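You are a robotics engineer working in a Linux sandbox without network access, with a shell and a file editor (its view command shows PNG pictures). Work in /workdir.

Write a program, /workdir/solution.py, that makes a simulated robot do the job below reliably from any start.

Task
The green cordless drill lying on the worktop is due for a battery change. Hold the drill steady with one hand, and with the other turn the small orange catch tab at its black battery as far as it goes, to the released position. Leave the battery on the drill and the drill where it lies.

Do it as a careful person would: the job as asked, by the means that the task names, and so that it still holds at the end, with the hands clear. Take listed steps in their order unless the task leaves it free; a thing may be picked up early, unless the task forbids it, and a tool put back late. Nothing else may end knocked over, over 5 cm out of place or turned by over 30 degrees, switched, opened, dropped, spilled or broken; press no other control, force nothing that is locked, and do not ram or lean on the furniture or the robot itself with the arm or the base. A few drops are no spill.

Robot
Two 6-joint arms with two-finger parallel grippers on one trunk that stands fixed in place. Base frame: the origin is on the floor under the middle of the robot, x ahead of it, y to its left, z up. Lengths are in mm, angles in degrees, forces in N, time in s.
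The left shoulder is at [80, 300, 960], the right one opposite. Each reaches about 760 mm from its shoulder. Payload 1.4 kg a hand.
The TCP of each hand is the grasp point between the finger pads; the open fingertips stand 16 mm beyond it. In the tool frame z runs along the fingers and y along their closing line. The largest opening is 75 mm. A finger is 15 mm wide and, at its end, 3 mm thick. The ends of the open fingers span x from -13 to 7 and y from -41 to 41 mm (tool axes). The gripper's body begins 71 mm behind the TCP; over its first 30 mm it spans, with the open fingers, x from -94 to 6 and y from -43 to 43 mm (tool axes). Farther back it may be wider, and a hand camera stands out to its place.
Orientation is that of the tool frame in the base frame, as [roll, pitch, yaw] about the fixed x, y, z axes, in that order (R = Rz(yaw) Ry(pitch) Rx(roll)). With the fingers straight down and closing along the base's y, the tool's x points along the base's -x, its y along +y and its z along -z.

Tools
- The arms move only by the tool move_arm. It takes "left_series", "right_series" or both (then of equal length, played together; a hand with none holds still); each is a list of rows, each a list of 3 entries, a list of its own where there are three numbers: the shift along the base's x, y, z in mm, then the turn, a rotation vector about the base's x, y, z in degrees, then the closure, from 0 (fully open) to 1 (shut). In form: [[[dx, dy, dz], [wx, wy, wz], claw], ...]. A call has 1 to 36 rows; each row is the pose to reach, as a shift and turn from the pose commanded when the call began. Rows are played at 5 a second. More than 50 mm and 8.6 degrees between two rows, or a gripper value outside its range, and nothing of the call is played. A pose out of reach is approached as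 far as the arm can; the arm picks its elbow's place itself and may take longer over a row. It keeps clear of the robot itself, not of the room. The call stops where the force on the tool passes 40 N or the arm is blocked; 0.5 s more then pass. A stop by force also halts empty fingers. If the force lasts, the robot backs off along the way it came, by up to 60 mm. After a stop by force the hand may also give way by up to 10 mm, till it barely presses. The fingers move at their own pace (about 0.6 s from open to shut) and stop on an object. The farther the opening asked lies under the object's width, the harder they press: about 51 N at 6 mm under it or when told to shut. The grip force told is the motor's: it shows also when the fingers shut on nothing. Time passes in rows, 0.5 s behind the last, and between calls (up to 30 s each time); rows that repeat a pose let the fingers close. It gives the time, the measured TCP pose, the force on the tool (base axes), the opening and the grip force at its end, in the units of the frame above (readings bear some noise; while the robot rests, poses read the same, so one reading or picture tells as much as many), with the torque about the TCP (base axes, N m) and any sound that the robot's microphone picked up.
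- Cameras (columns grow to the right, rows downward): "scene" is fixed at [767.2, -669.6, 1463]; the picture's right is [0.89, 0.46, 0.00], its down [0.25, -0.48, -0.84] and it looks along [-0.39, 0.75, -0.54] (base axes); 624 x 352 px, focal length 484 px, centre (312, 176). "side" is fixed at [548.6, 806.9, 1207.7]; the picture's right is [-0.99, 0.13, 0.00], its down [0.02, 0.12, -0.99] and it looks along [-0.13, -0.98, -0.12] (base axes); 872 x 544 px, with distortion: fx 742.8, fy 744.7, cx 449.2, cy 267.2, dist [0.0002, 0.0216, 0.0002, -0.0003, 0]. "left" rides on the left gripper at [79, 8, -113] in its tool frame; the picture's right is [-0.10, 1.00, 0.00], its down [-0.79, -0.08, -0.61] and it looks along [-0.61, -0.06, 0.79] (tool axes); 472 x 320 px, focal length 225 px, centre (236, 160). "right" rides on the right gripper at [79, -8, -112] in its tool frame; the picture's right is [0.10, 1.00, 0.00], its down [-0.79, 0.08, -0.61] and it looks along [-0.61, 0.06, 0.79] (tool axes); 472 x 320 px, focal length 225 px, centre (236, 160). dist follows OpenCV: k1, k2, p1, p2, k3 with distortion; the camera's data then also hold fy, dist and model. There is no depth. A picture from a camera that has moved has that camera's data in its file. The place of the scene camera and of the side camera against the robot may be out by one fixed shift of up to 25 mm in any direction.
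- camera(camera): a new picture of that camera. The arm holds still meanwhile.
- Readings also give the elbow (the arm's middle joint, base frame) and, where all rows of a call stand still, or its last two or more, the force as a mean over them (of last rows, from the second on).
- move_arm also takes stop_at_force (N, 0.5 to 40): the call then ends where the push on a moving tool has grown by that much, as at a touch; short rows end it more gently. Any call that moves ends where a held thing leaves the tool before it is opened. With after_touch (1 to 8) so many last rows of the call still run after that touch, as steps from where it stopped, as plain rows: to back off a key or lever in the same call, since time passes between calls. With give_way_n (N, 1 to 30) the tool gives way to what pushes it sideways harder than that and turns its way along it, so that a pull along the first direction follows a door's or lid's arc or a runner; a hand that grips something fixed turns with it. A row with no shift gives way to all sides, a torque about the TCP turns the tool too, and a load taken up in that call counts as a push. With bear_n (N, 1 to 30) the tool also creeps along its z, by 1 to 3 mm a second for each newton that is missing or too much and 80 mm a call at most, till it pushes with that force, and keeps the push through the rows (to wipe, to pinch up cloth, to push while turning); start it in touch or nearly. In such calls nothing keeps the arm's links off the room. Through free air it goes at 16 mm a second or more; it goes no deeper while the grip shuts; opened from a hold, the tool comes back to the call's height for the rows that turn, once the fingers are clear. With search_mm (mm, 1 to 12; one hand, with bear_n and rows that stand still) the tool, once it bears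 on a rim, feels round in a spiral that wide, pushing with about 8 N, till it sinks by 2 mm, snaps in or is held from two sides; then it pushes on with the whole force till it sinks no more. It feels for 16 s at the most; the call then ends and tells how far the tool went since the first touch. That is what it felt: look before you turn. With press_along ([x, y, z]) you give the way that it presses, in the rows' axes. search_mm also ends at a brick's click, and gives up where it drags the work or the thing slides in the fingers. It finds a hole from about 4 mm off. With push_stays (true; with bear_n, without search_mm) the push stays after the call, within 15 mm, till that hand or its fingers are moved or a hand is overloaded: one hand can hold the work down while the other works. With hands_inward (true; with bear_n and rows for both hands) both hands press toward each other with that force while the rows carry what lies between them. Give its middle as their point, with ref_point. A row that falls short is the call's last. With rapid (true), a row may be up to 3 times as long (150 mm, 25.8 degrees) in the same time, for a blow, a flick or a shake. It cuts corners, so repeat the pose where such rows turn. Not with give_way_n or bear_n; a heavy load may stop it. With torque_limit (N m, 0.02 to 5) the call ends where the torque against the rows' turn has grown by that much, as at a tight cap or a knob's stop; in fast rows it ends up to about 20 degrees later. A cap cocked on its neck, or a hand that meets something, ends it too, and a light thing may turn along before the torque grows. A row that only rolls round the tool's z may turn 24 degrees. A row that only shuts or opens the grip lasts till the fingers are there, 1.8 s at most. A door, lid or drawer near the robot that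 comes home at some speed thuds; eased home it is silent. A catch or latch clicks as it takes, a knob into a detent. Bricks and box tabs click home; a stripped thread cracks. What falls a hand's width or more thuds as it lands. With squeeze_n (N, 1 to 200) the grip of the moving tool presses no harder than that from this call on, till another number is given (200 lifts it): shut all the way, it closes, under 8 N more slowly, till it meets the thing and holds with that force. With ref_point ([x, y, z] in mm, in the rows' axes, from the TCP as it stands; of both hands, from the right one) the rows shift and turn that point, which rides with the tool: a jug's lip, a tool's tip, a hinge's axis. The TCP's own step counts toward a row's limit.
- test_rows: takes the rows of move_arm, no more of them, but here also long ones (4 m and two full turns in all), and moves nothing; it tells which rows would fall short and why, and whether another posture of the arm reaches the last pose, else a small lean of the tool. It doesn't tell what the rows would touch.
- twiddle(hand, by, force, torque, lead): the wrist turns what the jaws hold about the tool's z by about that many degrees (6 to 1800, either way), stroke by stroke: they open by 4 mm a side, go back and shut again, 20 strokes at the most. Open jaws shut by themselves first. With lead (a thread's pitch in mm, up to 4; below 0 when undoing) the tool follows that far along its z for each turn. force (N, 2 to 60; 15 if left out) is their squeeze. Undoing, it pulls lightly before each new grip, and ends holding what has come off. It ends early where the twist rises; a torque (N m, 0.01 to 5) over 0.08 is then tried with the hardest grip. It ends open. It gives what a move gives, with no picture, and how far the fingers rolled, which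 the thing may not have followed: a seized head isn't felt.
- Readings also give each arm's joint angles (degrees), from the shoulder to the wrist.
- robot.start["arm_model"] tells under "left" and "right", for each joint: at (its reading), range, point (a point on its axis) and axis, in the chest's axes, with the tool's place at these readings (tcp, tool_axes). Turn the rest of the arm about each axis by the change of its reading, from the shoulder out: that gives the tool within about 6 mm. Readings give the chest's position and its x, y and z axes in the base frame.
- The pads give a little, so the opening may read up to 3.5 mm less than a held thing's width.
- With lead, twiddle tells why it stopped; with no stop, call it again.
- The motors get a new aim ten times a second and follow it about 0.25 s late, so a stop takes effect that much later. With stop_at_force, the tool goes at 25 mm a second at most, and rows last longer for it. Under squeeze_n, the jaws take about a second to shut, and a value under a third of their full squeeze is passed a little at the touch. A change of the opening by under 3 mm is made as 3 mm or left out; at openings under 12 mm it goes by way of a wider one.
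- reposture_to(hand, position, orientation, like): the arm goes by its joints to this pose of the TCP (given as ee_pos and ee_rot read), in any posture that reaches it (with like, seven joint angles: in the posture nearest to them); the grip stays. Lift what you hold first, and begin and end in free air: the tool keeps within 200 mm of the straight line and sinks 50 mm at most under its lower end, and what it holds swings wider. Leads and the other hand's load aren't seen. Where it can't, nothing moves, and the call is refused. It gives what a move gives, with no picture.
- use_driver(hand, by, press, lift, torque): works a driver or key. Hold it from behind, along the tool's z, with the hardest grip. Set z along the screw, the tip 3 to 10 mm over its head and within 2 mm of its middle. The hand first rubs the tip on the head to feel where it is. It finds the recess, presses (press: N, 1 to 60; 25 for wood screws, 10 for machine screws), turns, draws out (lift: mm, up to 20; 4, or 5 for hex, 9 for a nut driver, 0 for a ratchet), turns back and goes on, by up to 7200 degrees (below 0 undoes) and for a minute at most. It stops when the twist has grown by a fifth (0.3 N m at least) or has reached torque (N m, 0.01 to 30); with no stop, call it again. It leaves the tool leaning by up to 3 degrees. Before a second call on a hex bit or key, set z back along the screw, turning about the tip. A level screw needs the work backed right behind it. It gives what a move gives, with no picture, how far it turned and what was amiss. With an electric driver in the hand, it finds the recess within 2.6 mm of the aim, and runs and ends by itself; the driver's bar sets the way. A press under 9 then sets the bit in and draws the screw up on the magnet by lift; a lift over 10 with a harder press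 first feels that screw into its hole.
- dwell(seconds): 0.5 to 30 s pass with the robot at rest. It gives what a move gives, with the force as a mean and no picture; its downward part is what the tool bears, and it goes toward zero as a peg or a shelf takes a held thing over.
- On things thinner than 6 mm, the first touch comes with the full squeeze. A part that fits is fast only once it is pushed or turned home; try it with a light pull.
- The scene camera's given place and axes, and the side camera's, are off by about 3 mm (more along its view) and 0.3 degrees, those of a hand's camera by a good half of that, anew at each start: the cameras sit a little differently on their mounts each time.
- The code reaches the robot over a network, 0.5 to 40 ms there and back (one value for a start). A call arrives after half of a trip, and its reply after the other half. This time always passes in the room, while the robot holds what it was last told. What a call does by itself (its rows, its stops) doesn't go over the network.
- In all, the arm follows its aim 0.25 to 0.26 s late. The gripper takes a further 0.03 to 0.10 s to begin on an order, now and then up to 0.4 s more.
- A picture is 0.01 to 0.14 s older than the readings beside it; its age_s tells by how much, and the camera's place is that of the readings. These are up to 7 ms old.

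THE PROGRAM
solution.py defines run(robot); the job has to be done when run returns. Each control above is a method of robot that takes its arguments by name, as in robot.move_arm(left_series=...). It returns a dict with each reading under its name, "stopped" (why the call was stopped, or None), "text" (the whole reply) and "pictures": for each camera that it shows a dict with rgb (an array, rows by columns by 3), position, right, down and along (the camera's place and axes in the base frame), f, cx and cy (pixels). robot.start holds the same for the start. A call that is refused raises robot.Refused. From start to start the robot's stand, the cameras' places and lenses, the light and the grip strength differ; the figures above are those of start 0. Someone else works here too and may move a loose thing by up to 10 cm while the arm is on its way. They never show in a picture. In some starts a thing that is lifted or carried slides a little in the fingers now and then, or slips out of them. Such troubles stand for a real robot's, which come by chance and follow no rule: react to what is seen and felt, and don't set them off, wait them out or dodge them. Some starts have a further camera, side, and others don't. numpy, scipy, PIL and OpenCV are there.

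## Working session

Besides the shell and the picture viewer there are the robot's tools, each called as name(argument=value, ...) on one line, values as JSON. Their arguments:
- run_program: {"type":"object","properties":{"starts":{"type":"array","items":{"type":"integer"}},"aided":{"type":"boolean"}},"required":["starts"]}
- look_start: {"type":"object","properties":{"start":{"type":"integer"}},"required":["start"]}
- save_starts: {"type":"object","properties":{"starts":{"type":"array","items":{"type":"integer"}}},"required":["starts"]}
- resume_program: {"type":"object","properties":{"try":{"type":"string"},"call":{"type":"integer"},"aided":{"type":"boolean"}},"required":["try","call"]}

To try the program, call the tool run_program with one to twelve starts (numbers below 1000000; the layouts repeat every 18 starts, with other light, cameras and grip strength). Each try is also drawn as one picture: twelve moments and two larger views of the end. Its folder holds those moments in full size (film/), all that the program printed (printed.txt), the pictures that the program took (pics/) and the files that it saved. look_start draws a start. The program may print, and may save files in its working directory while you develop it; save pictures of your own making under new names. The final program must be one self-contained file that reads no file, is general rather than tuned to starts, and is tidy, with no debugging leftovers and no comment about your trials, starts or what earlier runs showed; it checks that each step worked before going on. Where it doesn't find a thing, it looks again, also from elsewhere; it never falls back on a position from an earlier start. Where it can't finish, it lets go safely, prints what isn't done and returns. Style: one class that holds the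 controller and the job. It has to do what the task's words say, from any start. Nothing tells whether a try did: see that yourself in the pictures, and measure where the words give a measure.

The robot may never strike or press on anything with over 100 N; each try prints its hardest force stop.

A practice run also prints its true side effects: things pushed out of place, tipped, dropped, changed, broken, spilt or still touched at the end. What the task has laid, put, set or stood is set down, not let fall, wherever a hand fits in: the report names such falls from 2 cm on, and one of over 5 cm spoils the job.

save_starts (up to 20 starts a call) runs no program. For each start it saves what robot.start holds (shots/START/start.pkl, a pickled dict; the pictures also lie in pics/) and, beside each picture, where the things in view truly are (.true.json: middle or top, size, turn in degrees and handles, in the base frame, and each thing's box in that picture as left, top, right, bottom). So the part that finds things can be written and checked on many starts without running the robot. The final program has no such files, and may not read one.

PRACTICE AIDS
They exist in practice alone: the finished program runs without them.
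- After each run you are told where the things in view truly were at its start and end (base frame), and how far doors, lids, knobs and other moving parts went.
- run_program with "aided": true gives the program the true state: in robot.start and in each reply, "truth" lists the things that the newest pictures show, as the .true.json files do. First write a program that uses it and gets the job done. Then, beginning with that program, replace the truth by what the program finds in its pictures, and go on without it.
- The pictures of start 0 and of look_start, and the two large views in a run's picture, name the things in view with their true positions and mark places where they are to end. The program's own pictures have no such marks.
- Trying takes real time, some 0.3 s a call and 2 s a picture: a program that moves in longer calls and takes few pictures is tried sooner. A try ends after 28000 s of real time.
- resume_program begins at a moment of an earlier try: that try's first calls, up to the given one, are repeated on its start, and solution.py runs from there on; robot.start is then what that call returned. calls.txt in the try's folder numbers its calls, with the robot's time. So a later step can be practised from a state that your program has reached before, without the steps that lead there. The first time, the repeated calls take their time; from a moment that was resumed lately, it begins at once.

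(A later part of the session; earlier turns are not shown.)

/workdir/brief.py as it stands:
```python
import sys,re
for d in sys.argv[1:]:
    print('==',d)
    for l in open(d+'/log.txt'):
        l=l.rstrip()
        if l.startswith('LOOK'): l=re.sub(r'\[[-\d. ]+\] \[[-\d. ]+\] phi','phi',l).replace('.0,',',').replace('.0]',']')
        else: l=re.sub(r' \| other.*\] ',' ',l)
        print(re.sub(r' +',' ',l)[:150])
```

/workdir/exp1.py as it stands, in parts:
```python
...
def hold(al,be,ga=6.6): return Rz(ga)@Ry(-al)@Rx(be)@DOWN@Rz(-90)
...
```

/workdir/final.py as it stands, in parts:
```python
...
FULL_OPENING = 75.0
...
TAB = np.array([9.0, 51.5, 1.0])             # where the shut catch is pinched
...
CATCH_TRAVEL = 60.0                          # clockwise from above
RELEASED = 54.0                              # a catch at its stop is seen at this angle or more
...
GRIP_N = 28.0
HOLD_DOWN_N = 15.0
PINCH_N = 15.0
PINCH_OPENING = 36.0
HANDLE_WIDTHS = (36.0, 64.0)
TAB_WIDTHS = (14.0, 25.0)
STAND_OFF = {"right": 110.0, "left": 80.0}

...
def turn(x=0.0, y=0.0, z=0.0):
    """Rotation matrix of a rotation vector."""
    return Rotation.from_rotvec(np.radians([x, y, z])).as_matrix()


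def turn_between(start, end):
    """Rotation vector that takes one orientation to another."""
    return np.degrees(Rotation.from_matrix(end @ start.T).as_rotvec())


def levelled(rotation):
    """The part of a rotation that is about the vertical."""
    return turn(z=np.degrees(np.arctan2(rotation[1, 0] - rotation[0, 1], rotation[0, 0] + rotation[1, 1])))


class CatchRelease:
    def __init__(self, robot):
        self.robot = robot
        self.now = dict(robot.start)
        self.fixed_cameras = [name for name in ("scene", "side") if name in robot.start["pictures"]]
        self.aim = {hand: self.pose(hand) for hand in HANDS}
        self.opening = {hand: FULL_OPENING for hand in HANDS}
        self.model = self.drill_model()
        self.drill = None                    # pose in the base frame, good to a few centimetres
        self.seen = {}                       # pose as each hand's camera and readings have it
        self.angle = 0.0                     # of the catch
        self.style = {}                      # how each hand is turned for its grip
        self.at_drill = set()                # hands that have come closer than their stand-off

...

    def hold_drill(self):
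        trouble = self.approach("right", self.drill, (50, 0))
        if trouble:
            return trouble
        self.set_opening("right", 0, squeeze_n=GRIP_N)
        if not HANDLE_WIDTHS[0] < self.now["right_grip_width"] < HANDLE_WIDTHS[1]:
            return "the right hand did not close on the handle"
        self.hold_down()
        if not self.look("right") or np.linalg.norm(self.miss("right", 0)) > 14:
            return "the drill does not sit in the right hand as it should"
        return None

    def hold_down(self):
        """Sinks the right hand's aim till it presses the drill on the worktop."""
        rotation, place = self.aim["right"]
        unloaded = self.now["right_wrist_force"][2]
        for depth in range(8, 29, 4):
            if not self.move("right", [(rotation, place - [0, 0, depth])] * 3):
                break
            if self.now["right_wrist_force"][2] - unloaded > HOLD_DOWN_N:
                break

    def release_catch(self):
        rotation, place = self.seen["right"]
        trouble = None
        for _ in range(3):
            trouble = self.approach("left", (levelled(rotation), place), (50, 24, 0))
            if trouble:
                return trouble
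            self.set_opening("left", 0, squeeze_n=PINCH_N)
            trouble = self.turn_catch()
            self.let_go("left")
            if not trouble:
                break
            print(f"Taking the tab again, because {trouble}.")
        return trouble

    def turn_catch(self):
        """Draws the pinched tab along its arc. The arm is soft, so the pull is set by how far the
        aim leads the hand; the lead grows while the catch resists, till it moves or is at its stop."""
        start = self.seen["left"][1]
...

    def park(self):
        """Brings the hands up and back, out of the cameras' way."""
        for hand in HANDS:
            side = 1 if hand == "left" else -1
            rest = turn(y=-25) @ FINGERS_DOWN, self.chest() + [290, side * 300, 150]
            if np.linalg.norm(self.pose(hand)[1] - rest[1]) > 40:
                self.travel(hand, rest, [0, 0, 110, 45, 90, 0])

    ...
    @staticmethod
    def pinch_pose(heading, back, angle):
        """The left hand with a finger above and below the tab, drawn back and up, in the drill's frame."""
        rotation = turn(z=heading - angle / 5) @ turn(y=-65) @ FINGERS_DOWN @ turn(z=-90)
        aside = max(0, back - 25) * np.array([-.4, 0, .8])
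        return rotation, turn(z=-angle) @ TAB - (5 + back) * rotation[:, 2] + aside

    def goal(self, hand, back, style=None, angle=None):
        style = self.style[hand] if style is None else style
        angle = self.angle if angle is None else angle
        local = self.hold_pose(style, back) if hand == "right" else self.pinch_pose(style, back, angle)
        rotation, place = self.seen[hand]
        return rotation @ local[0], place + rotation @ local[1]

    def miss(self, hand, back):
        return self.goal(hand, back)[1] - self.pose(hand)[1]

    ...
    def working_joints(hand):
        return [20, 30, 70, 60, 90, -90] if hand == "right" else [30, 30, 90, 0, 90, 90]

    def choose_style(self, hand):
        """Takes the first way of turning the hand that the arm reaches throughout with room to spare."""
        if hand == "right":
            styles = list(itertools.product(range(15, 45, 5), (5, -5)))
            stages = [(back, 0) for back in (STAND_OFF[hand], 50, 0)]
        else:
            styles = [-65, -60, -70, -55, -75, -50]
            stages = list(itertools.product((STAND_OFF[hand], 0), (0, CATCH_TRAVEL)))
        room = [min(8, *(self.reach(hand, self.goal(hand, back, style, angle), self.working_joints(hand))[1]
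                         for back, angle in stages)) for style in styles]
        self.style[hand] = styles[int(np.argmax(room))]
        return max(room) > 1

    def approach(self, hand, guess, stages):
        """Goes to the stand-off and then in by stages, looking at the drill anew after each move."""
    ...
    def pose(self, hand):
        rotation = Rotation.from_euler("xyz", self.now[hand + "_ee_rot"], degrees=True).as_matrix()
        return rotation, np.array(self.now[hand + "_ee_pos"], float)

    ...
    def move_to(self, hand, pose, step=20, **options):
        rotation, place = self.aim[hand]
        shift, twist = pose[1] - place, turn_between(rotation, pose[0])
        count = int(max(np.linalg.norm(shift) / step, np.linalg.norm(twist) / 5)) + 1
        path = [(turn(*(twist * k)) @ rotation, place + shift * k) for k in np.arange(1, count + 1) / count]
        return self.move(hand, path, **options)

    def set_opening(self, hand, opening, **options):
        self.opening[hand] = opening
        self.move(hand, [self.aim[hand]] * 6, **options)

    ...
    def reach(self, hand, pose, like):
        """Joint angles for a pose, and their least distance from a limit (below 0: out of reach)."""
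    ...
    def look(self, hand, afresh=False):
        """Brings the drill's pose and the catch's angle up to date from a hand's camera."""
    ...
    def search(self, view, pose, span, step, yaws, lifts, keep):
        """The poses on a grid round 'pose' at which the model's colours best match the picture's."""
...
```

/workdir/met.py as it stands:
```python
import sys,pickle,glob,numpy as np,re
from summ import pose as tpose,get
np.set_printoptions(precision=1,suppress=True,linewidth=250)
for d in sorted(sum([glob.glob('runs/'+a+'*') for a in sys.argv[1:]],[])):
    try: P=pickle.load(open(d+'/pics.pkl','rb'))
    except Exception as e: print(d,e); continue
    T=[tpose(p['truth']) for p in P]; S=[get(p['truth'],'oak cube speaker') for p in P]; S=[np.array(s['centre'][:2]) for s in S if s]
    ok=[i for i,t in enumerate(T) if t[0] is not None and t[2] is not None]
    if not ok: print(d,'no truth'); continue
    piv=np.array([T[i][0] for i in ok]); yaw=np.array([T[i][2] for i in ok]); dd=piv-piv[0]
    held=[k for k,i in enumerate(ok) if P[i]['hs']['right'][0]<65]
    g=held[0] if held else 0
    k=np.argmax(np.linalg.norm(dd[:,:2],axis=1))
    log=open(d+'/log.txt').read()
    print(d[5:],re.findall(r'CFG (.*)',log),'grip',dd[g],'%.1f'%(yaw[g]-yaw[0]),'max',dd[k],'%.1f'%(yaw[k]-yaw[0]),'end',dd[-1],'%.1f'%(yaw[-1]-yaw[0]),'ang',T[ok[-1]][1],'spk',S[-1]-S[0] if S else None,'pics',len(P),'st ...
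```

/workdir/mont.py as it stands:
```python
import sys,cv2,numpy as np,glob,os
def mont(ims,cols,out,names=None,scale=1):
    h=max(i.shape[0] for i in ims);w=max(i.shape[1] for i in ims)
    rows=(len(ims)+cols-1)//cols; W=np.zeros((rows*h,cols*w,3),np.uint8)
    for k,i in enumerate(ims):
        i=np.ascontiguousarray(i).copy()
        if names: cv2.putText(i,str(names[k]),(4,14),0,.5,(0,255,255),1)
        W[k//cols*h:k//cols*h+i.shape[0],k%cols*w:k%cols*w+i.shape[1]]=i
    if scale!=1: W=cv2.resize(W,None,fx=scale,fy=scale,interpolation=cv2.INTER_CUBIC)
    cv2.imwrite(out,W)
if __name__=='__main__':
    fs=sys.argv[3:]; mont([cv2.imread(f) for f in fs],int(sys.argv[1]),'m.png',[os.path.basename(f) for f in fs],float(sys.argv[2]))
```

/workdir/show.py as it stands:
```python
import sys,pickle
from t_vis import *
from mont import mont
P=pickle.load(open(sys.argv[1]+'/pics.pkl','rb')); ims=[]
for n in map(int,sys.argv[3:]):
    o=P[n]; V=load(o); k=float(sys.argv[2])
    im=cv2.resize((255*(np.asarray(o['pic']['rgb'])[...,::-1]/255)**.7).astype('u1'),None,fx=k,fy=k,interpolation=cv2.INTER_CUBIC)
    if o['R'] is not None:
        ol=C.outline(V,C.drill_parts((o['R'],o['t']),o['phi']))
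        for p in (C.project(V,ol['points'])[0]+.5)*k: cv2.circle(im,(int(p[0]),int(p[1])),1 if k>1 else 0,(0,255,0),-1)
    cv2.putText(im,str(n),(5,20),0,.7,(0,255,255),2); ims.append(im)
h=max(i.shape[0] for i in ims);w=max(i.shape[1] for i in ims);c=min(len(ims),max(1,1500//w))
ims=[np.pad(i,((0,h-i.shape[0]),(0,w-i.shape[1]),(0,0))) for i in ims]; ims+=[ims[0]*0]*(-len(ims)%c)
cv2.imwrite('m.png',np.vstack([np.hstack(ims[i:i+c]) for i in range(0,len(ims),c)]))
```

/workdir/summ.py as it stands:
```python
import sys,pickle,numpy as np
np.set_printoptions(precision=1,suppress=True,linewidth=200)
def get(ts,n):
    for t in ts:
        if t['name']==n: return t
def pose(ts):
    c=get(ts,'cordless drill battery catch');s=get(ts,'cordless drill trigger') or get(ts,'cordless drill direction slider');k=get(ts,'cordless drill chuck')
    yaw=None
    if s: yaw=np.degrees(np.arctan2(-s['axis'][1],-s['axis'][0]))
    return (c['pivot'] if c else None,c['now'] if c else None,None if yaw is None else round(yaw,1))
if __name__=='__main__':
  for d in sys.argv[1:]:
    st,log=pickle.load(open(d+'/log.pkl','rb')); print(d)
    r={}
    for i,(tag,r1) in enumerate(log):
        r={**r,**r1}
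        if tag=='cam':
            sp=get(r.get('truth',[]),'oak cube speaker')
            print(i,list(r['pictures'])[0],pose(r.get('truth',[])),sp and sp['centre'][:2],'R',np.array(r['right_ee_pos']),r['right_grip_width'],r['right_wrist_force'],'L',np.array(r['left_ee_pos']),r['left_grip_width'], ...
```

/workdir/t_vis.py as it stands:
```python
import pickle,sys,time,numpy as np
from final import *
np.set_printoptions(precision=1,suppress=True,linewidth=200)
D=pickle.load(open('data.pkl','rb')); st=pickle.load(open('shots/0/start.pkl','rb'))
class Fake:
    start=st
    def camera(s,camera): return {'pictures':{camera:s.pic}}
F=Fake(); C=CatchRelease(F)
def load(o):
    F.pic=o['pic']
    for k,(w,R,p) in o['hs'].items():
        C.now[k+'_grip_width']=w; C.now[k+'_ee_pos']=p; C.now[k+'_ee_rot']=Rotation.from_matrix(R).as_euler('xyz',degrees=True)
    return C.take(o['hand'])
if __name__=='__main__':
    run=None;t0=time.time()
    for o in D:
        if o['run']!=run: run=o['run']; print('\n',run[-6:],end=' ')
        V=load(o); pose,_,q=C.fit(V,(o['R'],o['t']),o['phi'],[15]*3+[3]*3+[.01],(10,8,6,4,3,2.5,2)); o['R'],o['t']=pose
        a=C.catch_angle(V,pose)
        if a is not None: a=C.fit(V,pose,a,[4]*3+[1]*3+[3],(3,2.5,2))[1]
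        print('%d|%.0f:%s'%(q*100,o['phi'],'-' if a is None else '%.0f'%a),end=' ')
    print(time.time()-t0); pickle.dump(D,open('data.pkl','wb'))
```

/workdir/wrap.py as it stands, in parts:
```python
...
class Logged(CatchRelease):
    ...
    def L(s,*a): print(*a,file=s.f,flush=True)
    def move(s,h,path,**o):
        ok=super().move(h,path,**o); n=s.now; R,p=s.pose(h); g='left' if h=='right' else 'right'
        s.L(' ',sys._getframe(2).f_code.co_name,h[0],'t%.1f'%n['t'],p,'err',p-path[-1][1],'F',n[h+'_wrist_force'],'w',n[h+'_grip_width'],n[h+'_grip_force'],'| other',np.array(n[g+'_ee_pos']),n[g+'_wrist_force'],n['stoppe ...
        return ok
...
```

```bash
cd /workdir && python3 brief.py runs/009_start3 | grep -v "settle" | cut -c1-125 | sed -n 8,70p
```

```text
LOOK 1 right True phi 0.0 [0.81, 0.81, 0.81] TRUE [559, -28, 948] 0.0 yaw 19.9 spk [670, -41]
style (15, 5)
LOOK 2 right True phi 0.0 [0.61, 0.61, 0.61, 0.61] TRUE [559, -28, 948] 0.0 yaw 19.9 spk [670, -41]
LOOK 3 right True phi 0.0 [0.65, 0.65, 0.65, 0.65] TRUE [559, -28, 948] 0.0 yaw 19.9 spk [670, -41]
LOOK 4 right True phi 0.0 [0.68, 0.68, 0.68, 0.69] TRUE [559, -28, 948] 0.0 yaw 19.9 spk [670, -41]
 hold_drill r t24.5 [521.2 -91.4 958. ] err [-1.3 0.3 0.7] F [-4.7, -1.8, 0.4] w 49.8 41.3 [-0.4, -0.2, -1.5]
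 hold_drill r t27.1 [520. -92.2 957.5] err [-2.5 -0.5 0.2] F [1.7, 1.0, 16.8] w 49.8 41.5 [-0.9, -0.1, -0.4]

LOOK 5 right True phi 0.0 [0.68, 0.71, 0.71, 0.69] TRUE [558, -28, 953] -0.0 yaw 19.9 spk [670, -41]
style left -65 True
 approach l t32.1 [ 471.3 70.8 1039. ] err [0.6 1.5 3.4] F [-0.5, 1.0, 3.5] w 36.0 0.0 [-0.6, 0.0, 20.4]
LOOK 6 left True phi 0.6 [1, 1, 1, 1] TRUE [558, -29, 955] -0.0 yaw 19.9 spk [670, -41]
style left -65 True
LOOK 7 left True phi 0.2 [0.96, 0.97] TRUE [558, -29, 955] -0.0 yaw 19.9 spk [670, -41]
LOOK 8 left True phi 0.0 [0.91, 0.91] TRUE [558, -29, 955] -0.0 yaw 19.3 spk [670, -41]
LOOK 9 left True phi 0.2 [0.93, 0.93] TRUE [558, -29, 955] -0.0 yaw 19.3 spk [670, -41]
 release_catch l t48.4 [547. 28.2 960.8] err [-0.4 1. 1.6] F [0.1, 0.2, 0.4] w 20.1 10.3 [-1.9, -0.8, 20.0]
 pull l t49.7 [551.2 29.4 960.2] err [-8.4 0.2 1. ] F [-8.1, 3.9, 1.3] w 20.1 11.0 [-1.5, -0.5, 19.6]
LOOK 10 left True phi 3.5 [0.92, 0.91] TRUE [559, -29, 955] 3.3 yaw 19.3 spk [670, -41]
 pull l t50.9 [554.3 29.4 960.1] err [-10.2 -0.1 0.9] F [-8.1, 3.5, 0.6] w 20.2 11.3 [-3.0, -0.1, 19.9]
LOOK 11 left True phi 6.2 [0.91, 0.91] TRUE [559, -29, 954] 5.9 yaw 19.3 spk [670, -41]
 pull l t51.9 [557. 29.3 960.2] err [-10.3 0.6 1. ] F [-8.3, 4.5, 1.0] w 20.4 12.7 [-1.5, -0.5, 19.1]
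LOOK 12 left True phi 8.6 [0.92, 0.92] TRUE [559, -29, 954] 8.2 yaw 19.3 spk [670, -41]
 pull l t52.9 [558.5 29.1 959.8] err [-10.9 0.8 0.6] F [-12.1, 5.2, 0.4] w 20.4 12.7 [-2.6, 0.0, 19.7]
LOOK 13 left True phi 9.4 [0.91, 0.91] TRUE [560, -29, 954] 9.3 yaw 19.3 spk [670, -41]
 pull l t54.1 [562.5 29.6 960.6] err [-11.2 2.2 1.4] F [-9.5, 4.5, 1.2] w 20.6 13.7 [-3.1, 0.2, 18.9]
LOOK 14 left True phi 13.2 [0.92, 0.92] TRUE [560, -29, 954] 13.1 yaw 18.8 spk [670, -41]
 pull l t55.1 [565.4 29.6 960.7] err [-8.8 2.6 1.5] F [-7.4, 3.7, 1.4] w 20.7 14.2 [-2.1, -0.3, 18.7]
LOOK 15 left True phi 16.1 [0.89, 0.88] TRUE [560, -29, 954] 16.2 yaw 18.8 spk [670, -41]
 pull l t56.1 [569.9 29. 961.2] err [-6.6 3.3 2. ] F [-13.3, 4.3, 1.3] w 20.9 14.8 [-2.4, -0.4, 19.5]
LOOK 16 left True phi 20.1 [0.9, 0.9] TRUE [560, -30, 954] 21.2 yaw 18.8 spk [670, -41]
 pull l t57.3 [577.8 27.7 962. ] err [-2.9 3.8 2.8] F [-8.6, 4.3, 0.8] w 21.1 16.1 [-2.9, -0.3, 18.6]
LOOK 17 left True phi 29.0 [0.88, 0.88] TRUE [560, -30, 954] 29.4 yaw 18.8 spk [670, -41]
 pull l t58.5 [586.7 24.8 962.8] err [-0.5 5.3 3.6] F [-10.8, 4.2, 1.1] w 21.2 16.9 [-1.9, -0.4, 18.7]
LOOK 18 left True phi 38.7 [0.87, 0.87] TRUE [561, -30, 954] 39.0 yaw 18.8 spk [670, -41]
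 pull l t59.9 [595.5 20.1 963.8] err [1.5 6.2 4.6] F [-9.5, 3.7, 0.0] w 21.2 16.1 [-2.9, 0.1, 19.2]
LOOK 19 left True phi 49.1 [0.83, 0.82] TRUE [561, -30, 954] 49.3 yaw 18.8 spk [670, -41]
 pull l t61.3 [604.2 13.8 964.1] err [4.4 7. 4.9] F [-11.1, 4.3, -0.2] w 20.9 14.2 [-1.7, -0.9, 18.8]
LOOK 20 left True phi 60.2 [0.82, 0.83] TRUE [561, -30, 954] 60.0 yaw 18.8 spk [670, -41]
 pull l t63.6 [613.8 9.7 966.8] err [ 8.8 11.5 7.6] F [3.4, -1.2, 0.4] w 0.0 4.1 stopped in row 3 (left hand): the held thing
LOOK 21 left True phi 59.0 [0.73, 0.74] TRUE [561, -30, 954] 59.7 yaw 18.1 spk [670, -41]
 let_go l t64.6 [613.6 9.3 966.8] err [-0.2 -0.4 0. ] F [0.7, 0.4, 0.1] w 0.0 4.5 [-1.7, 0.2, 19.7]
 let_go l t66.5 [612.5 8.9 967. ] err [-1.3 -0.8 0.2] F [2.3, -0.3, 1.6] w 38.1 0.1 [-1.3, 0.2, 18.7]
 let_go l t68.0 [598.3 28.4 975.4] err [ 0.3 -4.3 -8.8] F [4.0, -2.2, -0.1] w 38.1 0.1 [-0.9, -0.1, 19.8]
 let_go l t69.5 [ 538.8 64. 1036. ] err [ 1.5 -4. -3.7] F [9.1, -2.1, 0.9] w 38.1 0.1 [-1.6, -0.3, 20.1]
style left -65 True
 approach l t70.8 [ 533.3 64. 1031. ] err [ 1.6 0.4 -4.6] F [5.4, 0.0, 0.0] w 35.0 0.1 [-1.9, 0.9, 19.4]
LOOK 22 left True phi 59.7 [0.89, 0.9, 0.89, 0.89] TRUE [562, -30, 954] 59.9 yaw 18.1 spk [671, -41]
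style left -65 True
LOOK 23 left True phi 59.9 [0.88, 0.88] TRUE [562, -30, 954] 59.9 yaw 18.1 spk [671, -41]
LOOK 24 left True phi 60.3 [0.87, 0.87] TRUE [562, -30, 954] 60.0 yaw 18.1 spk [671, -41]
LOOK 25 left True phi 60.4 [0.81, 0.81] TRUE [562, -31, 954] 60.0 yaw 18.1 spk [671, -41]
LOOK 26 left True phi 59.9 [0.86, 0.86] TRUE [562, -31, 954] 60.0 yaw 18.1 spk [671, -41]
LOOK 27 left True phi 59.6 [0.84, 0.83] TRUE [562, -31, 954] 60.0 yaw 18.1 spk [671, -41]
 release_catch l t88.6 [602.8 12.1 963.5] err [-10.4 -3.8 -15.9] F [-1.3, -0.1, 0.8] w 26.7 13.6 [-3.7, -0.4, 18.0]
 let_go l t90.4 [602. 9.5 962.6] err [-0.8 -2.6 -0.9] F [5.2, -1.1, 0.1] w 25.5 15.4 [-3.4, 0.4, 18.9]
 let_go l t93.2 [602.2 9.9 962.5] err [-0.6 -2.2 -1. ] F [0.0, -0.3, 0.2] w 37.6 0.0 [-3.6, -0.2, 18.1]
 let_go l t94.5 [589.3 29.8 972. ] err [ 1.2 -4.1 -7.7] F [6.6, -1.1, -0.1] w 37.6 0.1 [-2.3, -0.7, 17.7]
 let_go l t96.0 [ 541.6 66.6 1035.2] err [ 0.4 -2.8 -4.7] F [4.6, -2.7, 2.2] w 37.6 0.0 [-2.9, -0.4, 19.3]
style left -65 True
 approach l t96.8 [ 531.5 64.8 1029.3] err [-0.7 1.5 -6.3] F [7.2, 0.0, 1.0] w 37.6 0.0 [-3.1, -0.9, 19.6]
LOOK 28 left True phi 59.3 [0.91, 0.91, 0.91, 0.91] TRUE [563, -31, 955] 59.8 yaw 17.5 spk [671, -41]
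style left -65 True
```

```bash
cd /workdir && awk '/LOOK 22 /,/LOOK 27 /' runs/009_start3/log.txt | sed 's/| other.*//' | tr -s ' ' | cut -c1-120; python3 show.py runs/009_start3 1 20 21 24 27
```

```text
LOOK 22 left True [559.7 -30.7 961.1] [-0.7 -2.9 -2.7] phi 59.7 [0.89, 0.9, 0.89, 0.89] TRUE [562.0, -30.0, 954.0] 59.9 
style left -65 True
 settle l t73.8 [ 562.3 42.5 1004.3] err [-1.8 1. -0.3] F [-3.7, 1.1, -0.5] w 35.0 0.1 
LOOK 23 left True [560.2 -29. 960.4] [-0.6 -3.1 -2.8] phi 59.9 [0.88, 0.88] TRUE [562.0, -30.0, 954.0] 59.9 yaw 18.1 spk
 settle l t76.3 [586. 26.2 974. ] err [-3.6 1.6 -0.5] F [-0.4, 0.2, -0.1] w 35.0 0.1 
 settle l t77.0 [587.2 25.7 973.7] err [-4.2 1.7 -1.3] F [-7.4, 2.6, -0.7] w 35.0 0.3 
LOOK 24 left True [560.1 -27.2 961. ] [-0.9 -3. -2.8] phi 60.3 [0.87, 0.87] TRUE [562.0, -30.0, 954.0] 60.0 yaw 18.1 spk
 settle l t78.8 [601.6 8.7 965.4] err [-2. 2.2 -0.1] F [-6.7, 2.1, -1.2] w 35.0 0.1 
 settle l t79.5 [599.1 6.3 962.9] err [-0.3 0.3 -2.8] F [4.2, -0.4, 0.4] w 35.0 0.2 
 settle l t80.2 [599.3 6.7 962.9] err [-0.4 -1.5 -5.4] F [3.0, -0.4, 0.4] w 35.0 0.0 
 settle l t80.9 [599.3 7.3 963. ] err [-0.5 -2.4 -8. ] F [1.2, -0.1, -1.1] w 35.0 0.0 
LOOK 25 left True [562.3 -25.6 961.5] [-0.9 -2.9 -2.8] phi 60.4 [0.81, 0.81] TRUE [562.0, -31.0, 954.0] 60.0 yaw 18.1 sp
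 settle l t81.9 [599.7 9.3 962.8] err [ -2.5 -2.9 -11.2] F [-1.8, -0.8, -2.0] w 35.0 0.0 
 settle l t82.6 [599.5 9.5 965.4] err [ -4.6 -3.1 -11.8] F [-8.5, 1.7, -2.3] w 35.0 0.1 
 settle l t83.3 [599.5 9.9 965.5] err [ -6.8 -3. -12.3] F [-7.6, 0.6, -2.7] w 35.0 0.8 
 settle l t84.0 [600.3 9.9 965.4] err [ -8.1 -2.9 -12.9] F [-9.6, 1.8, -2.5] w 35.2 1.1 
LOOK 26 left True [564. -24.3 961.5] [-0.9 -3.1 -2.6] phi 59.9 [0.86, 0.86] TRUE [562.0, -31.0, 954.0] 60.0 yaw 18.1 spk
 settle l t85.1 [600.7 10.1 965.6] err [-10.3 -4.4 -13.4] F [-7.3, 0.4, -1.1] w 35.0 0.6 
 settle l t85.8 [601.8 10.8 965.9] err [-11.4 -5.1 -13.5] F [-2.9, 0.4, -1.7] w 35.0 0.2 
LOOK 27 left True [564.3 -23.9 961.7] [-0.9 -3.1 -2.6] phi 59.6 [0.84, 0.83] TRUE [562.0, -31.0, 954.0] 60.0 yaw 18.1 sp
```

View /workdir/m.png

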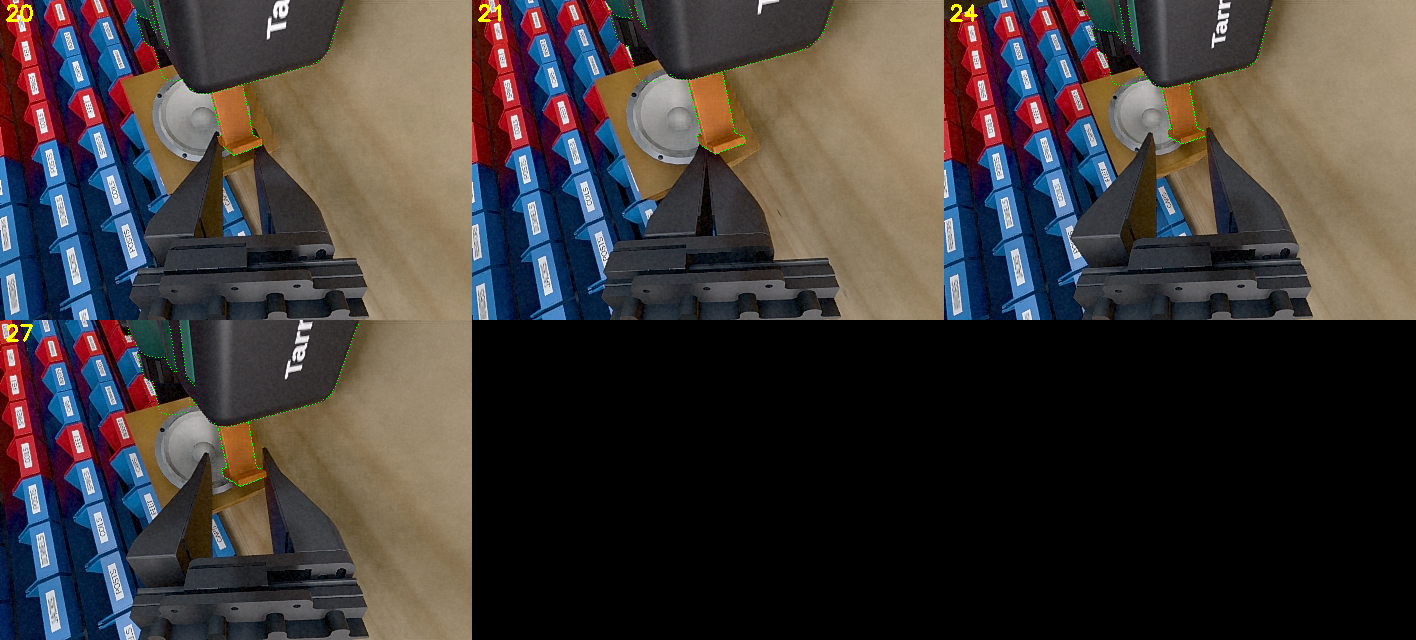

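```bash
cd /workdir && cat > t_head.py <<'E'
import pickle,numpy as np
from final import *
np.set_printoptions(precision=0,suppress=True,linewidth=200)
class Rb: pass
r=Rb(); r.start=pickle.load(open('shots/0/start.pkl','rb')); c=CatchRelease(r)
print(np.array(r.start['arm_model']['left']['range']).T)
for piv in ((559,-28),(509,-28),(509,22),(609,-78),(459,72),(600,70)):
    c.seen['left']=turn(z=20),np.array([*piv,948.])
    out=[]
    for end in (-77,-85,-95,-105,-115):
        rr=[c.reach('left',c.goal('left',b,end+12,60),c.working_joints('left')) for b in (0,80)]
        out.append('%d: %.0f/%.0f'%(end,rr[0][1],rr[1][1]))
    print(piv,out,c.reach('left',c.goal('left',0,-95+12,60),c.working_joints('left'))[0],[round(c.reach('left',c.goal('left',b,h,0),c.working_joints('left'))[1]) for h in (-65,-75,-85) for b in (0,80)])
E
python3 t_head.py
```

```text
[[-148.  -88.    0.    2.  -88.    2. -118.]
 [ 173.  118.    0.  175.   88.  178.  118.]]
(559, -28) ['-77: 48/48', '-85: 44/40', '-95: 35/31', '-105: -1/-1', '-115: -1/-1'] [14. 61. 45. 27. 37. 52.] [40, 42, 47, 49, 43, 39]
(509, -28) ['-77: 47/49', '-85: 45/40', '-95: 36/32', '-105: 29/26', '-115: -1/-1'] [15. 47. 73. 13. 38. 54.] [39, 40, 46, 49, 45, 39]
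(509, 22) ['-77: 48/43', '-85: 40/35', '-95: 32/28', '-105: 27/17', '-115: -1/-1'] [10. 45. 75. 18. 34. 47.] [43, 45, 49, 43, 39, 34]
(609, -78) ['-77: 41/48', '-85: -1/43', '-95: -1/-1', '-105: -1/-1', '-115: -1/-1'] [17. 75. 22. 33. 40. 57.] [38, 39, 45, 47, 46, 43]
(459, 72) ['-77: 43/37', '-85: 36/30', '-95: 29/25', '-105: 25/12', '-115: 12/-1'] [ 4. 34. 93. 18. 31. 40.] [39, 37, 43, 36, 35, 28]
(600, 70) ['-77: 42/37', '-85: 35/31', '-95: -1/-1', '-105: -1/-1', '-115: -1/-1'] [ 3. 83.  2. 60. 31. 39.] [48, 47, 43, 37, 34, 30]
```

```bash
cd /workdir && python3 show.py runs/009_start3 1.6 2 3
```

```text
(no output)
```

View /workdir/m.png

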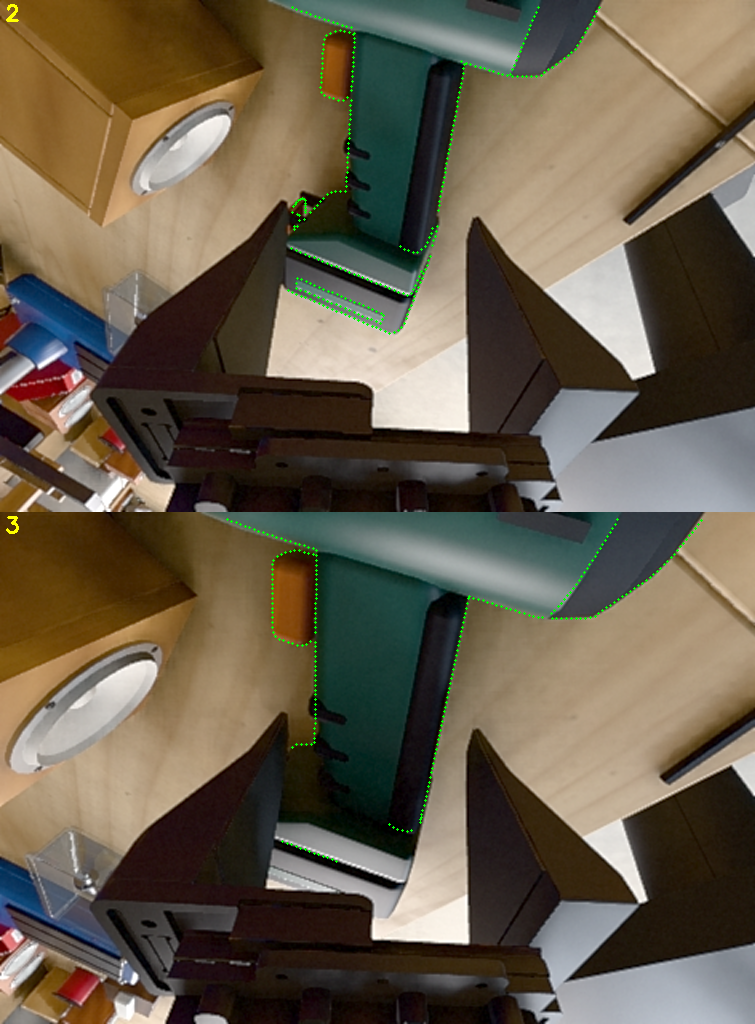

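```bash
cd /workdir && cp final.py final_v1.py && python3 - <<'E'
s=open('final.py').read()
a=s.index('    def hold_drill(self):'); b=s.index('    def park(self):')
new='''    def hold_drill(self):
        trouble = self.approach("right", self.drill, (50, 0))
        if trouble:
            return trouble
        self.set_opening("right", 0, squeeze_n=GRIP_N)
        if not self.holds("right"):
            return "the right hand did not close on the handle"
        self.held_at = self.pose("right")
        unloaded = self.now["right_wrist_force"][2]
        for _ in range(7):
            if not self.brace(deeper=6) or self.now["right_wrist_force"][2] - unloaded > HOLD_DOWN_N:
                break
        if not self.look("right") or np.linalg.norm(self.miss("right", 0)) > 14:
            return "the drill does not sit in the right hand as it should"
        return None

    def holds(self, hand):
        narrowest, widest = HELD_WIDTHS[hand]
        return narrowest < self.now[hand + "_grip_width"] < widest

    def brace(self, deeper=0):
        """Leans the right hand's aim against whatever has pushed the soft arm off the place where it
        took hold. A deeper aim presses the drill harder on the worktop."""
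        (rotation, place), (now_rotation, now_place) = self.held_at, self.pose("right")
        twist = turn_between(rotation, self.aim["right"][0]) + BRACE_GAIN * turn_between(now_rotation, rotation)
        shift = self.aim["right"][1] - place + BRACE_GAIN * (place - now_place) * [1, 1, 0] - [0, 0, deeper]
        shift = np.clip(shift, [-20, -20, -45], 20)
        return self.move_to("right", (turn(*np.clip(twist, -10, 10)) @ rotation, place + shift), step=5)

    def release_catch(self):
        rotation, place = self.seen["right"]
        trouble = None
        for _ in range(3):
            if trouble:
                print(f"Taking the tab again, because {trouble}.")
            trouble = self.approach("left", (levelled(rotation), place), (50, 24, 0))
            if trouble:
                break
            self.set_opening("left", 0, squeeze_n=PINCH_N)
            trouble = self.turn_catch()
            self.let_go("left")
            if not trouble or (self.look("left") and self.angle > CATCH_TRAVEL - 2):
                return None
            if not self.holds("right"):
                break
        return trouble

    def turn_catch(self):
        """Draws the pinched tab along its arc. The arm is soft, so the pull is set by how far the aim
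        leads the hand: the lead shrinks while the catch runs and grows while it resists."""
        start = self.seen["left"][1]
        lead, stalls = 12, 0
        for _ in range(30):
            if not self.holds("left"):
                return "the tab is not between the fingers"
            if not self.holds("right"):
                return "the right hand lost the handle"
            before = self.angle
            self.pull(lead)
            self.brace()
            if not self.look("left"):
                return "the left camera lost the drill"
            if np.linalg.norm((self.seen["left"][1] - start)[:2]) > 20:
                return "the drill came along with the tab"
            if self.angle - before > 7:
                lead = max(7, lead - 3)
            elif self.angle - before < 2:
                stalls += self.angle > RELEASED
                if stalls == (1 if self.angle > CATCH_TRAVEL - 1 else 2):
                    return None
                if lead >= 27:
                    break
                lead += 3
        return "the catch did not come to its stop"

    def pull(self, lead):
        ahead = levelled(self.seen["left"][0]) @ turn(z=-self.angle - 5) @ np.cross(TAB, [0, 0, 1])
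        rotation, place = self.goal("left", 0)
        place = place + lead * ahead / np.linalg.norm(ahead)
        place[2] = self.aim["left"][1][2]
        self.move_to("left", (turn(z=-3) @ rotation, place), step=4)

    def check_catch(self):
        """Looks from above, once both hands have let go."""
        if not (self.look("right") or self.look("left")):
            return "the drill was not seen after letting go"
        return None if self.angle > RELEASED else f"the catch stands at {self.angle:.0f} degrees"

    def let_go(self, hand):
        """Takes the load off the hand, opens it and draws it back the way it came."""
        if hand not in self.at_drill:
            return
        self.move_to(hand, self.pose(hand), step=5)
        self.set_opening(hand, PINCH_OPENING + 2 if hand == "left" else FULL_OPENING)
        rotation, place = self.pose(hand)
        first = rotation, place - 30 * rotation[:, 2] + [0, 0, 6]
        self.move_to(hand, first, step=8)
        self.move_to(hand, self.goal(hand, STAND_OFF[hand]))
        self.at_drill.discard(hand)

'''
s=s[:a]+new+s[b:]
s=s.replace('''HANDLE_WIDTHS = (36.0, 64.0)
TAB_WIDTHS = (14.0, 25.0)
''','''HELD_WIDTHS = {"right": (36.0, 64.0), "left": (14.0, 28.0)}
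''').replace('''HOLD_DOWN_N = 15.0
''','''HOLD_DOWN_N = 15.0
BRACE_GAIN = 1.5
''')
s=s.replace('''        self.at_drill = set() ''','''        self.held_at = None                  # the right hand's pose as it took hold
        self.at_drill = set() ''')
s=s.replace('''    def pinch_pose(heading, back, angle):
        """The left hand with a finger above and below the tab, drawn back and up, in the drill's frame."""
        rotation = turn(z=heading - angle / 5) @''','''    def pinch_pose(headings, back, angle):
        """The left hand with a finger above and below the tab, drawn back and up, in the drill's frame."""
        rotation = turn(z=np.interp(angle, (0, CATCH_TRAVEL), headings)) @''')
s=s.replace("styles = [-65, -60, -70, -55, -75, -50]","styles = [(-68, -95), (-65, -85), (-65, -77), (-55, -67), (-75, -105)]")
s=s.replace("range(15, 45, 5), (5, -5)","range(10, 45, 5), (5, -5)")
open('final.py','w').write(s)
E
cat > expA.py <<'E'
import sys,os,re,json
sys.path.insert(0,'/workdir')
import wrap,importlib; importlib.reload(wrap)
from wrap import *
import final
def run(robot):
    n=os.getcwd().split('start')[-1]
    c=json.load(open('/workdir/cfgs.json')).get(n,{})
    for k,v in c.items(): setattr(final,k,v)
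    x=Logged(robot); x.c=c; x.L('CFG',c)
    try: x.run()
    finally: pickle.dump(x.pics,open('pics.pkl','wb'))
E
sed -i "s/'err',p-path\[-1\]\[1\],/'err',p-path[-1][1],turn_between(path[-1][0],R),/" wrap.py
cp expA.py solution.py; echo '{}' > cfgs.json
```

```text
(no output)
```

run_program(starts=[7,3], aided=true)

```text
start 7: the program ran to its end; ended at 113 s after 109 calls; force stops 0; side effects: none; picture: runs/010_start7/film.png
truly, at the start (base frame, mm): cordless drill middle [507.0, -109.0, 948.0], turned 177.0 degrees; cordless drill battery catch middle [498.0, 6.0, 948.0], turned to 0.0 degrees (shut 0.0, open 60.0); spanner middle [395.0, -512.0, 924.0], turned -96.0 degrees; audio jack middle [528.0, 198.0, 926.0], turned -70.0 degrees; boring bit middle [562.0, 326.0, 931.0], turned -90.0 degrees; safety goggles middle [510.0, -591.0, 957.0], turned -90.0 degrees; boring bit middle [590.0, 326.0, 933.0], turned -90.0 degrees; clear bit tray middle [590.0, 312.0, 940.0], turned -90.0 degrees; hex key middle [385.0, -178.0, 922.0], turned -80.0 degrees; boring bit middle [618.0, 326.0, 934.0], turned -90.0 degrees; glue gun power switch middle [558.0, -359.0, 982.0], turned to -7.0 degrees (shut -7.0, open 7.0); drill battery middle [456.0, -16.0, 948.0], turned -156.0 degrees; glue gun middle [598.0, -391.0, 948.0], turned 34.0 degrees; cordless drill direction slider middle [535.0, -194.0, 948.0], slid to 0.0 (shut 0.0, open 14.0); drill press chuck guard middle [582.0, 535.0, 1236.0], turned to 0.0 degrees (shut 0.0, open 85.0); moisture meter middle [509.0, -772.0, 933.0], turned 8.0 degrees
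truly, at the end (base frame, mm): cordless drill middle [512.0, -108.0, 948.0], turned 179.0 degrees; cordless drill battery catch middle [533.0, 1.0, 948.0], turned to 60.0 degrees (shut 0.0, open 60.0); hex key middle [385.0, -178.0, 922.0], turned -80.0 degrees; glue gun power switch middle [558.0, -359.0, 982.0], turned to -7.0 degrees (shut -7.0, open 7.0); spanner middle [395.0, -512.0, 924.0], turned -96.0 degrees; cordless drill direction slider middle [543.0, -191.0, 948.0], slid to 0.0 (shut 0.0, open 14.0); audio jack middle [528.0, 198.0, 926.0], turned -70.0 degrees; boring bit middle [562.0, 326.0, 931.0], turned -90.0 degrees; cordless drill trigger middle [524.0, -114.0, 948.0], slid to -0.0 (shut 0.0, open 8.0); glue gun middle [598.0, -391.0, 948.0], turned 34.0 degrees; boring bit middle [590.0, 326.0, 933.0], turned -90.0 degrees; clear bit tray middle [590.0, 312.0, 940.0], turned -90.0 degrees; drill battery middle [457.0, -16.0, 948.0], turned -150.0 degrees; boring bit middle [618.0, 326.0, 934.0], turned -90.0 degrees; safety goggles middle [510.0, -591.0, 957.0], turned -90.0 degrees; drill press chuck guard middle [582.0, 535.0, 1236.0], turned to 0.0 degrees (shut 0.0, open 85.0)
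truly, parts that move: cordless drill battery catch turns from 0 (shut) to 60 (open) degrees: 0 at the start, 0 to 60 on the way, 60 at the end; glue gun power switch turns from -7 (shut) to 7 (open) degrees: -7 at the start, -7 to -7 on the way, -7 at the end; cordless drill direction slider slides from 0 (shut) to 14 (open) mm: 0 at the start, 0 to 0 on the way, 0 at the end; drill press chuck guard turns from 0 (shut) to 85 (open) degrees: 0 at the start, 0 to 0 on the way, 0 at the end; drill press chuck turns from 0 (shut) to 360 (open) degrees: 0 at the start, 0 to 0 on the way, 0 at the end; cordless drill trigger slides from 0 (shut) to 8 (open) mm: -0 at the start, -0 to -0 on the way, -0 at the end; cordless drill chuck turns from 0 (shut) to 360 (open) degrees: -0 at the start, -0 to -0 on the way, -0 at the end
Done: the catch is at its released stop, and the hands are clear.

start 3: the program ran to its end; ended at 94 s after 85 calls; force stops 0; side effects: none; picture: runs/010_start3/film.png
truly, at the start (base frame, mm): cordless drill middle [557.0, -109.0, 948.0], turned 177.0 degrees; cordless drill battery catch middle [548.0, 6.0, 948.0], turned to 0.0 degrees (shut 0.0, open 60.0); hex key middle [435.0, -178.0, 922.0], turned -80.0 degrees; spanner middle [445.0, -512.0, 924.0], turned -96.0 degrees; audio jack middle [578.0, 198.0, 926.0], turned -70.0 degrees; boring bit middle [612.0, 326.0, 931.0], turned -90.0 degrees; glue gun power switch middle [608.0, -359.0, 982.0], turned to -7.0 degrees (shut -7.0, open 7.0); cordless drill trigger middle [569.0, -117.0, 948.0], slid to -0.0 (shut 0.0, open 8.0); clear bit tray middle [640.0, 312.0, 940.0], turned -90.0 degrees; boring bit middle [640.0, 326.0, 933.0], turned -90.0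 degrees; glue gun middle [648.0, -391.0, 948.0], turned 34.0 degrees; drill battery middle [506.0, -16.0, 948.0], turned -156.0 degrees; boring bit middle [668.0, 326.0, 934.0], turned -90.0 degrees; safety goggles middle [560.0, -591.0, 957.0], turned -90.0 degrees; cordless drill chuck middle [669.0, -128.0, 948.0], turned to -0.0 degrees (shut 0.0, open 360.0)
truly, at the end (base frame, mm): cordless drill middle [557.0, -112.0, 948.0], turned 174.0 degrees; cordless drill battery catch middle [586.0, -4.0, 948.0], turned to 60.0 degrees (shut 0.0, open 60.0); hex key middle [435.0, -178.0, 922.0], turned -80.0 degrees; spanner middle [445.0, -512.0, 924.0], turned -96.0 degrees; glue gun power switch middle [608.0, -359.0, 982.0], turned to -7.0 degrees (shut -7.0, open 7.0); cordless drill direction slider middle [582.0, -197.0, 948.0], slid to 0.0 (shut 0.0, open 14.0); audio jack middle [578.0, 198.0, 926.0], turned -70.0 degrees; cordless drill trigger middle [569.0, -119.0, 948.0], slid to -0.0 (shut 0.0, open 8.0); boring bit middle [612.0, 326.0, 931.0], turned -90.0 degrees; glue gun middle [648.0, -391.0, 948.0], turned 34.0 degrees; drill battery middle [509.0, -17.0, 948.0], turned -154.0 degrees; boring bit middle [640.0, 326.0, 933.0], turned -90.0 degrees; clear bit tray middle [640.0, 312.0, 940.0], turned -90.0 degrees; safety goggles middle [560.0, -591.0, 957.0], turned -90.0 degrees; boring bit middle [668.0, 326.0, 934.0], turned -90.0 degrees; drill press chuck guard middle [632.0, 535.0, 1236.0], turned to 0.0 degrees (shut 0.0, open 85.0)
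truly, parts that move: cordless drill battery catch turns from 0 (shut) to 60 (open) degrees: 0 at the start, 0 to 60 on the way, 60 at the end; glue gun power switch turns from -7 (shut) to 7 (open) degrees: -7 at the start, -7 to -7 on the way, -7 at the end; cordless drill trigger slides from 0 (shut) to 8 (open) mm: -0 at the start, -0 to -0 on the way, -0 at the end; cordless drill chuck turns from 0 (shut) to 360 (open) degrees: -0 at the start, -0 to -0 on the way, 0 at the end; drill press chuck guard turns from 0 (shut) to 85 (open) degrees: 0 at the start, 0 to 0 on the way, 0 at the end; cordless drill direction slider slides from 0 (shut) to 14 (open) mm: 0 at the start, 0 to 0 on the way, 0 at the end
Done: the catch is at its released stop, and the hands are clear.
```

```bash
cd /workdir && python3 met.py 010; cat > tr.py <<'E'
import sys,re
# one line per pull: left err/F/w, right err/F, truth
L=open(sys.argv[1]+'/log.txt').read().split('\n'); on=False
for l in L:
    if 'hold_drill' in l: on=True
    if not on or 'settle' in l or 'style' in l or 'park' in l or 'approach' in l: continue
    l=re.sub(r' \| other.*\] ',' ',l); l=re.sub(r' +',' ',l).replace('[ ','[').replace(', ',' ')
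    if l.startswith('LOOK'):
        m=re.search(r'phi (\S+) \[(\S+?)[ \]].*TRUE (.*) spk',l); print(' @',m[1],m[2],m[3].replace('.0 ',' ').replace('.0]',']'),end='')
    else:
        l=re.sub(r't\d+\.\d \[.*?\] err','',l); l=re.sub(r'(\d)\.\d?(?=[ \]])',r'\1',l)
        print(('' if ' brace' in l and 'pull' in last else '\n')+l.replace('brace','').replace('pull l','P'),end='')
    last=l
print()
E
python3 tr.py runs/010_start7
```

```text
010_start3 ['{}'] grip [0. 0. 0.] 0.5 max [ 3. -2.  0.] -1.3 end [ 3. -2.  0.] -1.3 ang 60.0 spk [0. 0.] pics 24 stops 0 93
010_start7 ['{}'] grip [0. 1. 1.] 0.5 max [ 5. -5.  0.] -2.4 end [1. 2. 0.] 2.5 ang 60.0 spk [ 4. -6.] pics 32 stops 0 112

 hold_drill r  [-0 0 3] [-0 -0 -0] F [-0 -0 0] w 49 23 
  r  [-0 0 8] [-0 -0 -0] F [5 2 7] w 49 22 
  r  [-0 0 14] [0 -0 -0] F [4 2 9] w 49 29 
  r  [-0 0 20] [0 -1 -0] F [4 1 9] w 49 29 
  r  [-0 0 26 ] [1 -2 -0] F [3 0 11] w 49 29 
  r  [-0 0 31] [1 -2 0 ] F [-2 -1 9] w 49 29 
  r  [-1 0 37] [1 -2 0] F [1 -0 14] w 49 29 
  r  [-0 0 42] [1 -3 0] F [-0 -0 15] w 49 29  @ 0.0 0.71 [509 -27 949] 0 yaw 20.4 @ 0.1 0.8 [509 -27 948] -0 yaw 20.4 @ 0.2 0.9 [509 -27 948] -0 yaw 20.4 @ -0.1 0.87 [509 -27 948] -0 yaw 20.4 @ 0.1 0.89 [509 -27 948] 0 yaw 20.4
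 release_catch l  [-0 2 -2] [0 0 0] F [0 0 1] w 20 10 
 P  [-7 1 -2 ] [0 0 -0] F [-7 2 1] w 20 11   r  [0 0 42] [1 -3 0 ] F [-2 -1 13] w 49 30  @ 3.6 0.87 [509 -28 948] 3.3 yaw 20.4
 P  [-8 0 -2 ] [0 0 -1] F [-10 3 1] w 20 11   r  [1 0 42] [2 -3 -0] F [-5 -2 12] w 49 29  @ 5.5 0.88 [510 -28 948] 5.2 yaw 19.9
 P  [-11 -0 -1] [0 0 -1] F [-9 3 1] w 20 11   r  [2 -0 42] [2 -3 -1] F [-2 -2 13] w 49 29  @ 6.2 0.86 [511 -29 948] 5.9 yaw 19.3
 P  [-11 0 -1] [0 1 -2] F [-11 4 0] w 20 13   r  [2 -0 42] [2 -3 -2] F [-6 -3 12] w 49 29  @ 11.6 0.86 [511 -29 948] 11.5 yaw 19.3
 P  [-8 2 -1] [0 0 -1] F [-11 3 -0] w 20 14   r  [3 -0 42] [2 -3 -2] F [-0 -0 14] w 49 29  @ 20.1 0.79 [511 -29 948] 20.2 yaw 19.3
 P  [-6 3 -1 ] [0 0 -1] F [-11 4 0] w 20 15   r  [4 0 42] [2 -3 -3] F [-2 -1 14] w 49 29  @ 27.3 0.71 [511 -29 948] 27.4 yaw 19.3
 P  [-5 3 -0] [0 -0 -0] F [-9 3 0] w 20 14   r  [4 0 42] [2 -3 -3] F [1 0 14] w 49 30  @ 31.2 0.65 [511 -29 948] 31.4 yaw 19.3
 P  [-4 4 0] [0 -0 -0] F [-7 3 0] w 20 15   r  [5 0 42] [2 -3 -3] F [3 0 16] w 49 30  @ 34.5 0.65 [511 -29 948] 34.7 yaw 19.3
 P  [-4 4 0] [0 -0 -0] F [-8 3 -0] w 20 15   r  [6 0 42] [2 -4 -4] F [2 1 16] w 49 30  @ 37.7 0.67 [511 -29 948] 37.6 yaw 19.3
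 P  [-3 5 0] [-0 -0 -0] F [-10 3 1] w 20 16   r  [6 0 42] [2 -4 -4] F [2 -0 15] w 49 29  @ 47.3 0.6 [511 -29 948] 41.6 yaw 19.3
 P  [2 7 2 ] [0 -1 0] F [-9 3 -0] w 20 17   r  [7 0 42] [3 -4 -3] F [-4 -2 11] w 49 29  @ 57.4 0.62 [511 -29 948] 58.6 yaw 19.9
 P  [2 3 2] [0 -1 0] F [-8 2 0] w 21 17   r  [7 0 42] [3 -4 -3] F [-5 -3 10] w 49 29  @ 58.6 0.64 [511 -29 948] 59.8 yaw 19.9
 P  [0 6 2] [-0 -0 0] F [-15 4 0] w 21 17   r  [8 0 42] [3 -4 -2] F [-1 -3 12] w 49 30  @ 59.2 0.6 [510 -29 948] 60 yaw 19.9
 P  [-1 9 2] [0 0 0] F [-11 5 0] w 21 18   r  [9 0 42] [3 -4 -2] F [-5 -4 10] w 49 29  @ 59.5 0.59 [511 -29 948] 60 yaw 19.9
 P  [-2 11 2] [0 1 -0] F [-11 7 -0] w 21 18   r  [9 -0 42] [3 -4 -2] F [-3 -3 12] w 48 29  @ 59.9 0.63 [511 -29 948] 60 yaw 19.3
 P  [-3 13 2] [-0 1 0 ] F [-12 7 0] w 21 17   r  [10 -2 42] [3 -4 -3] F [-1 -3 11] w 48 28  @ 59.7 0.62 [512 -30 948] 60 yaw 18.6
 P  [-5 16 3 ] [-0 2 -0] F [-12 8 0] w 21 18   r  [10 -4 42] [3 -4 -4] F [-1 -3 11] w 48 29  @ 59.6 0.62 [512 -31 948] 60 yaw 18.6
 P  [-6 18 3] [-0 3 -0] F [-14 9 -0] w 21 17   r  [11 -7 42] [2 -4 -6] F [2 -2 14] w 49 29  @ 59.7 0.64 [513 -32 948] 60 yaw 18.1
 P  [-6 21 3] [-0 3 -0] F [-7 9 1] w 21 18   r  [13 -11 42] [2 -4 -8] F [-1 -3 12] w 49 28  @ 59.8 0.66 [514 -33 948] 60 yaw 17.5
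 let_go l  [-1 3 0] [-0 0 -0] F [-10 3 -1] w 21 17 
 let_go l  [-1 4 1] [-0 0 -0] F [-6 1 -1] w 38 0 
 let_go l  [-0 -1 -10] [0 1 0] F [-11 -0 -1] w 38 0 
 let_go l  [0 -1 -6 ] [-0 0 -0] F [11 -0 1] w 38 0  @ 60.0 0.68 [510 -26 948] 60 yaw 22.4
 let_go r  [0 -1 2] [0 -0 -0] F [8 1 4] w 48 28 
 let_go r  [-0 -1 2] [-0 0 -0] F [-1 -1 -0] w 74 0 
 let_go r  [-0 0 -1] [-0 0 -0] F [-3 -0 -2] w 74 0 
 let_go r  [0 2 -3] [-0 0 0] F [-0 -0 -0] w 74 0  @ 59.1 0.78 [510 -26 948] 60 yaw 22.4
```

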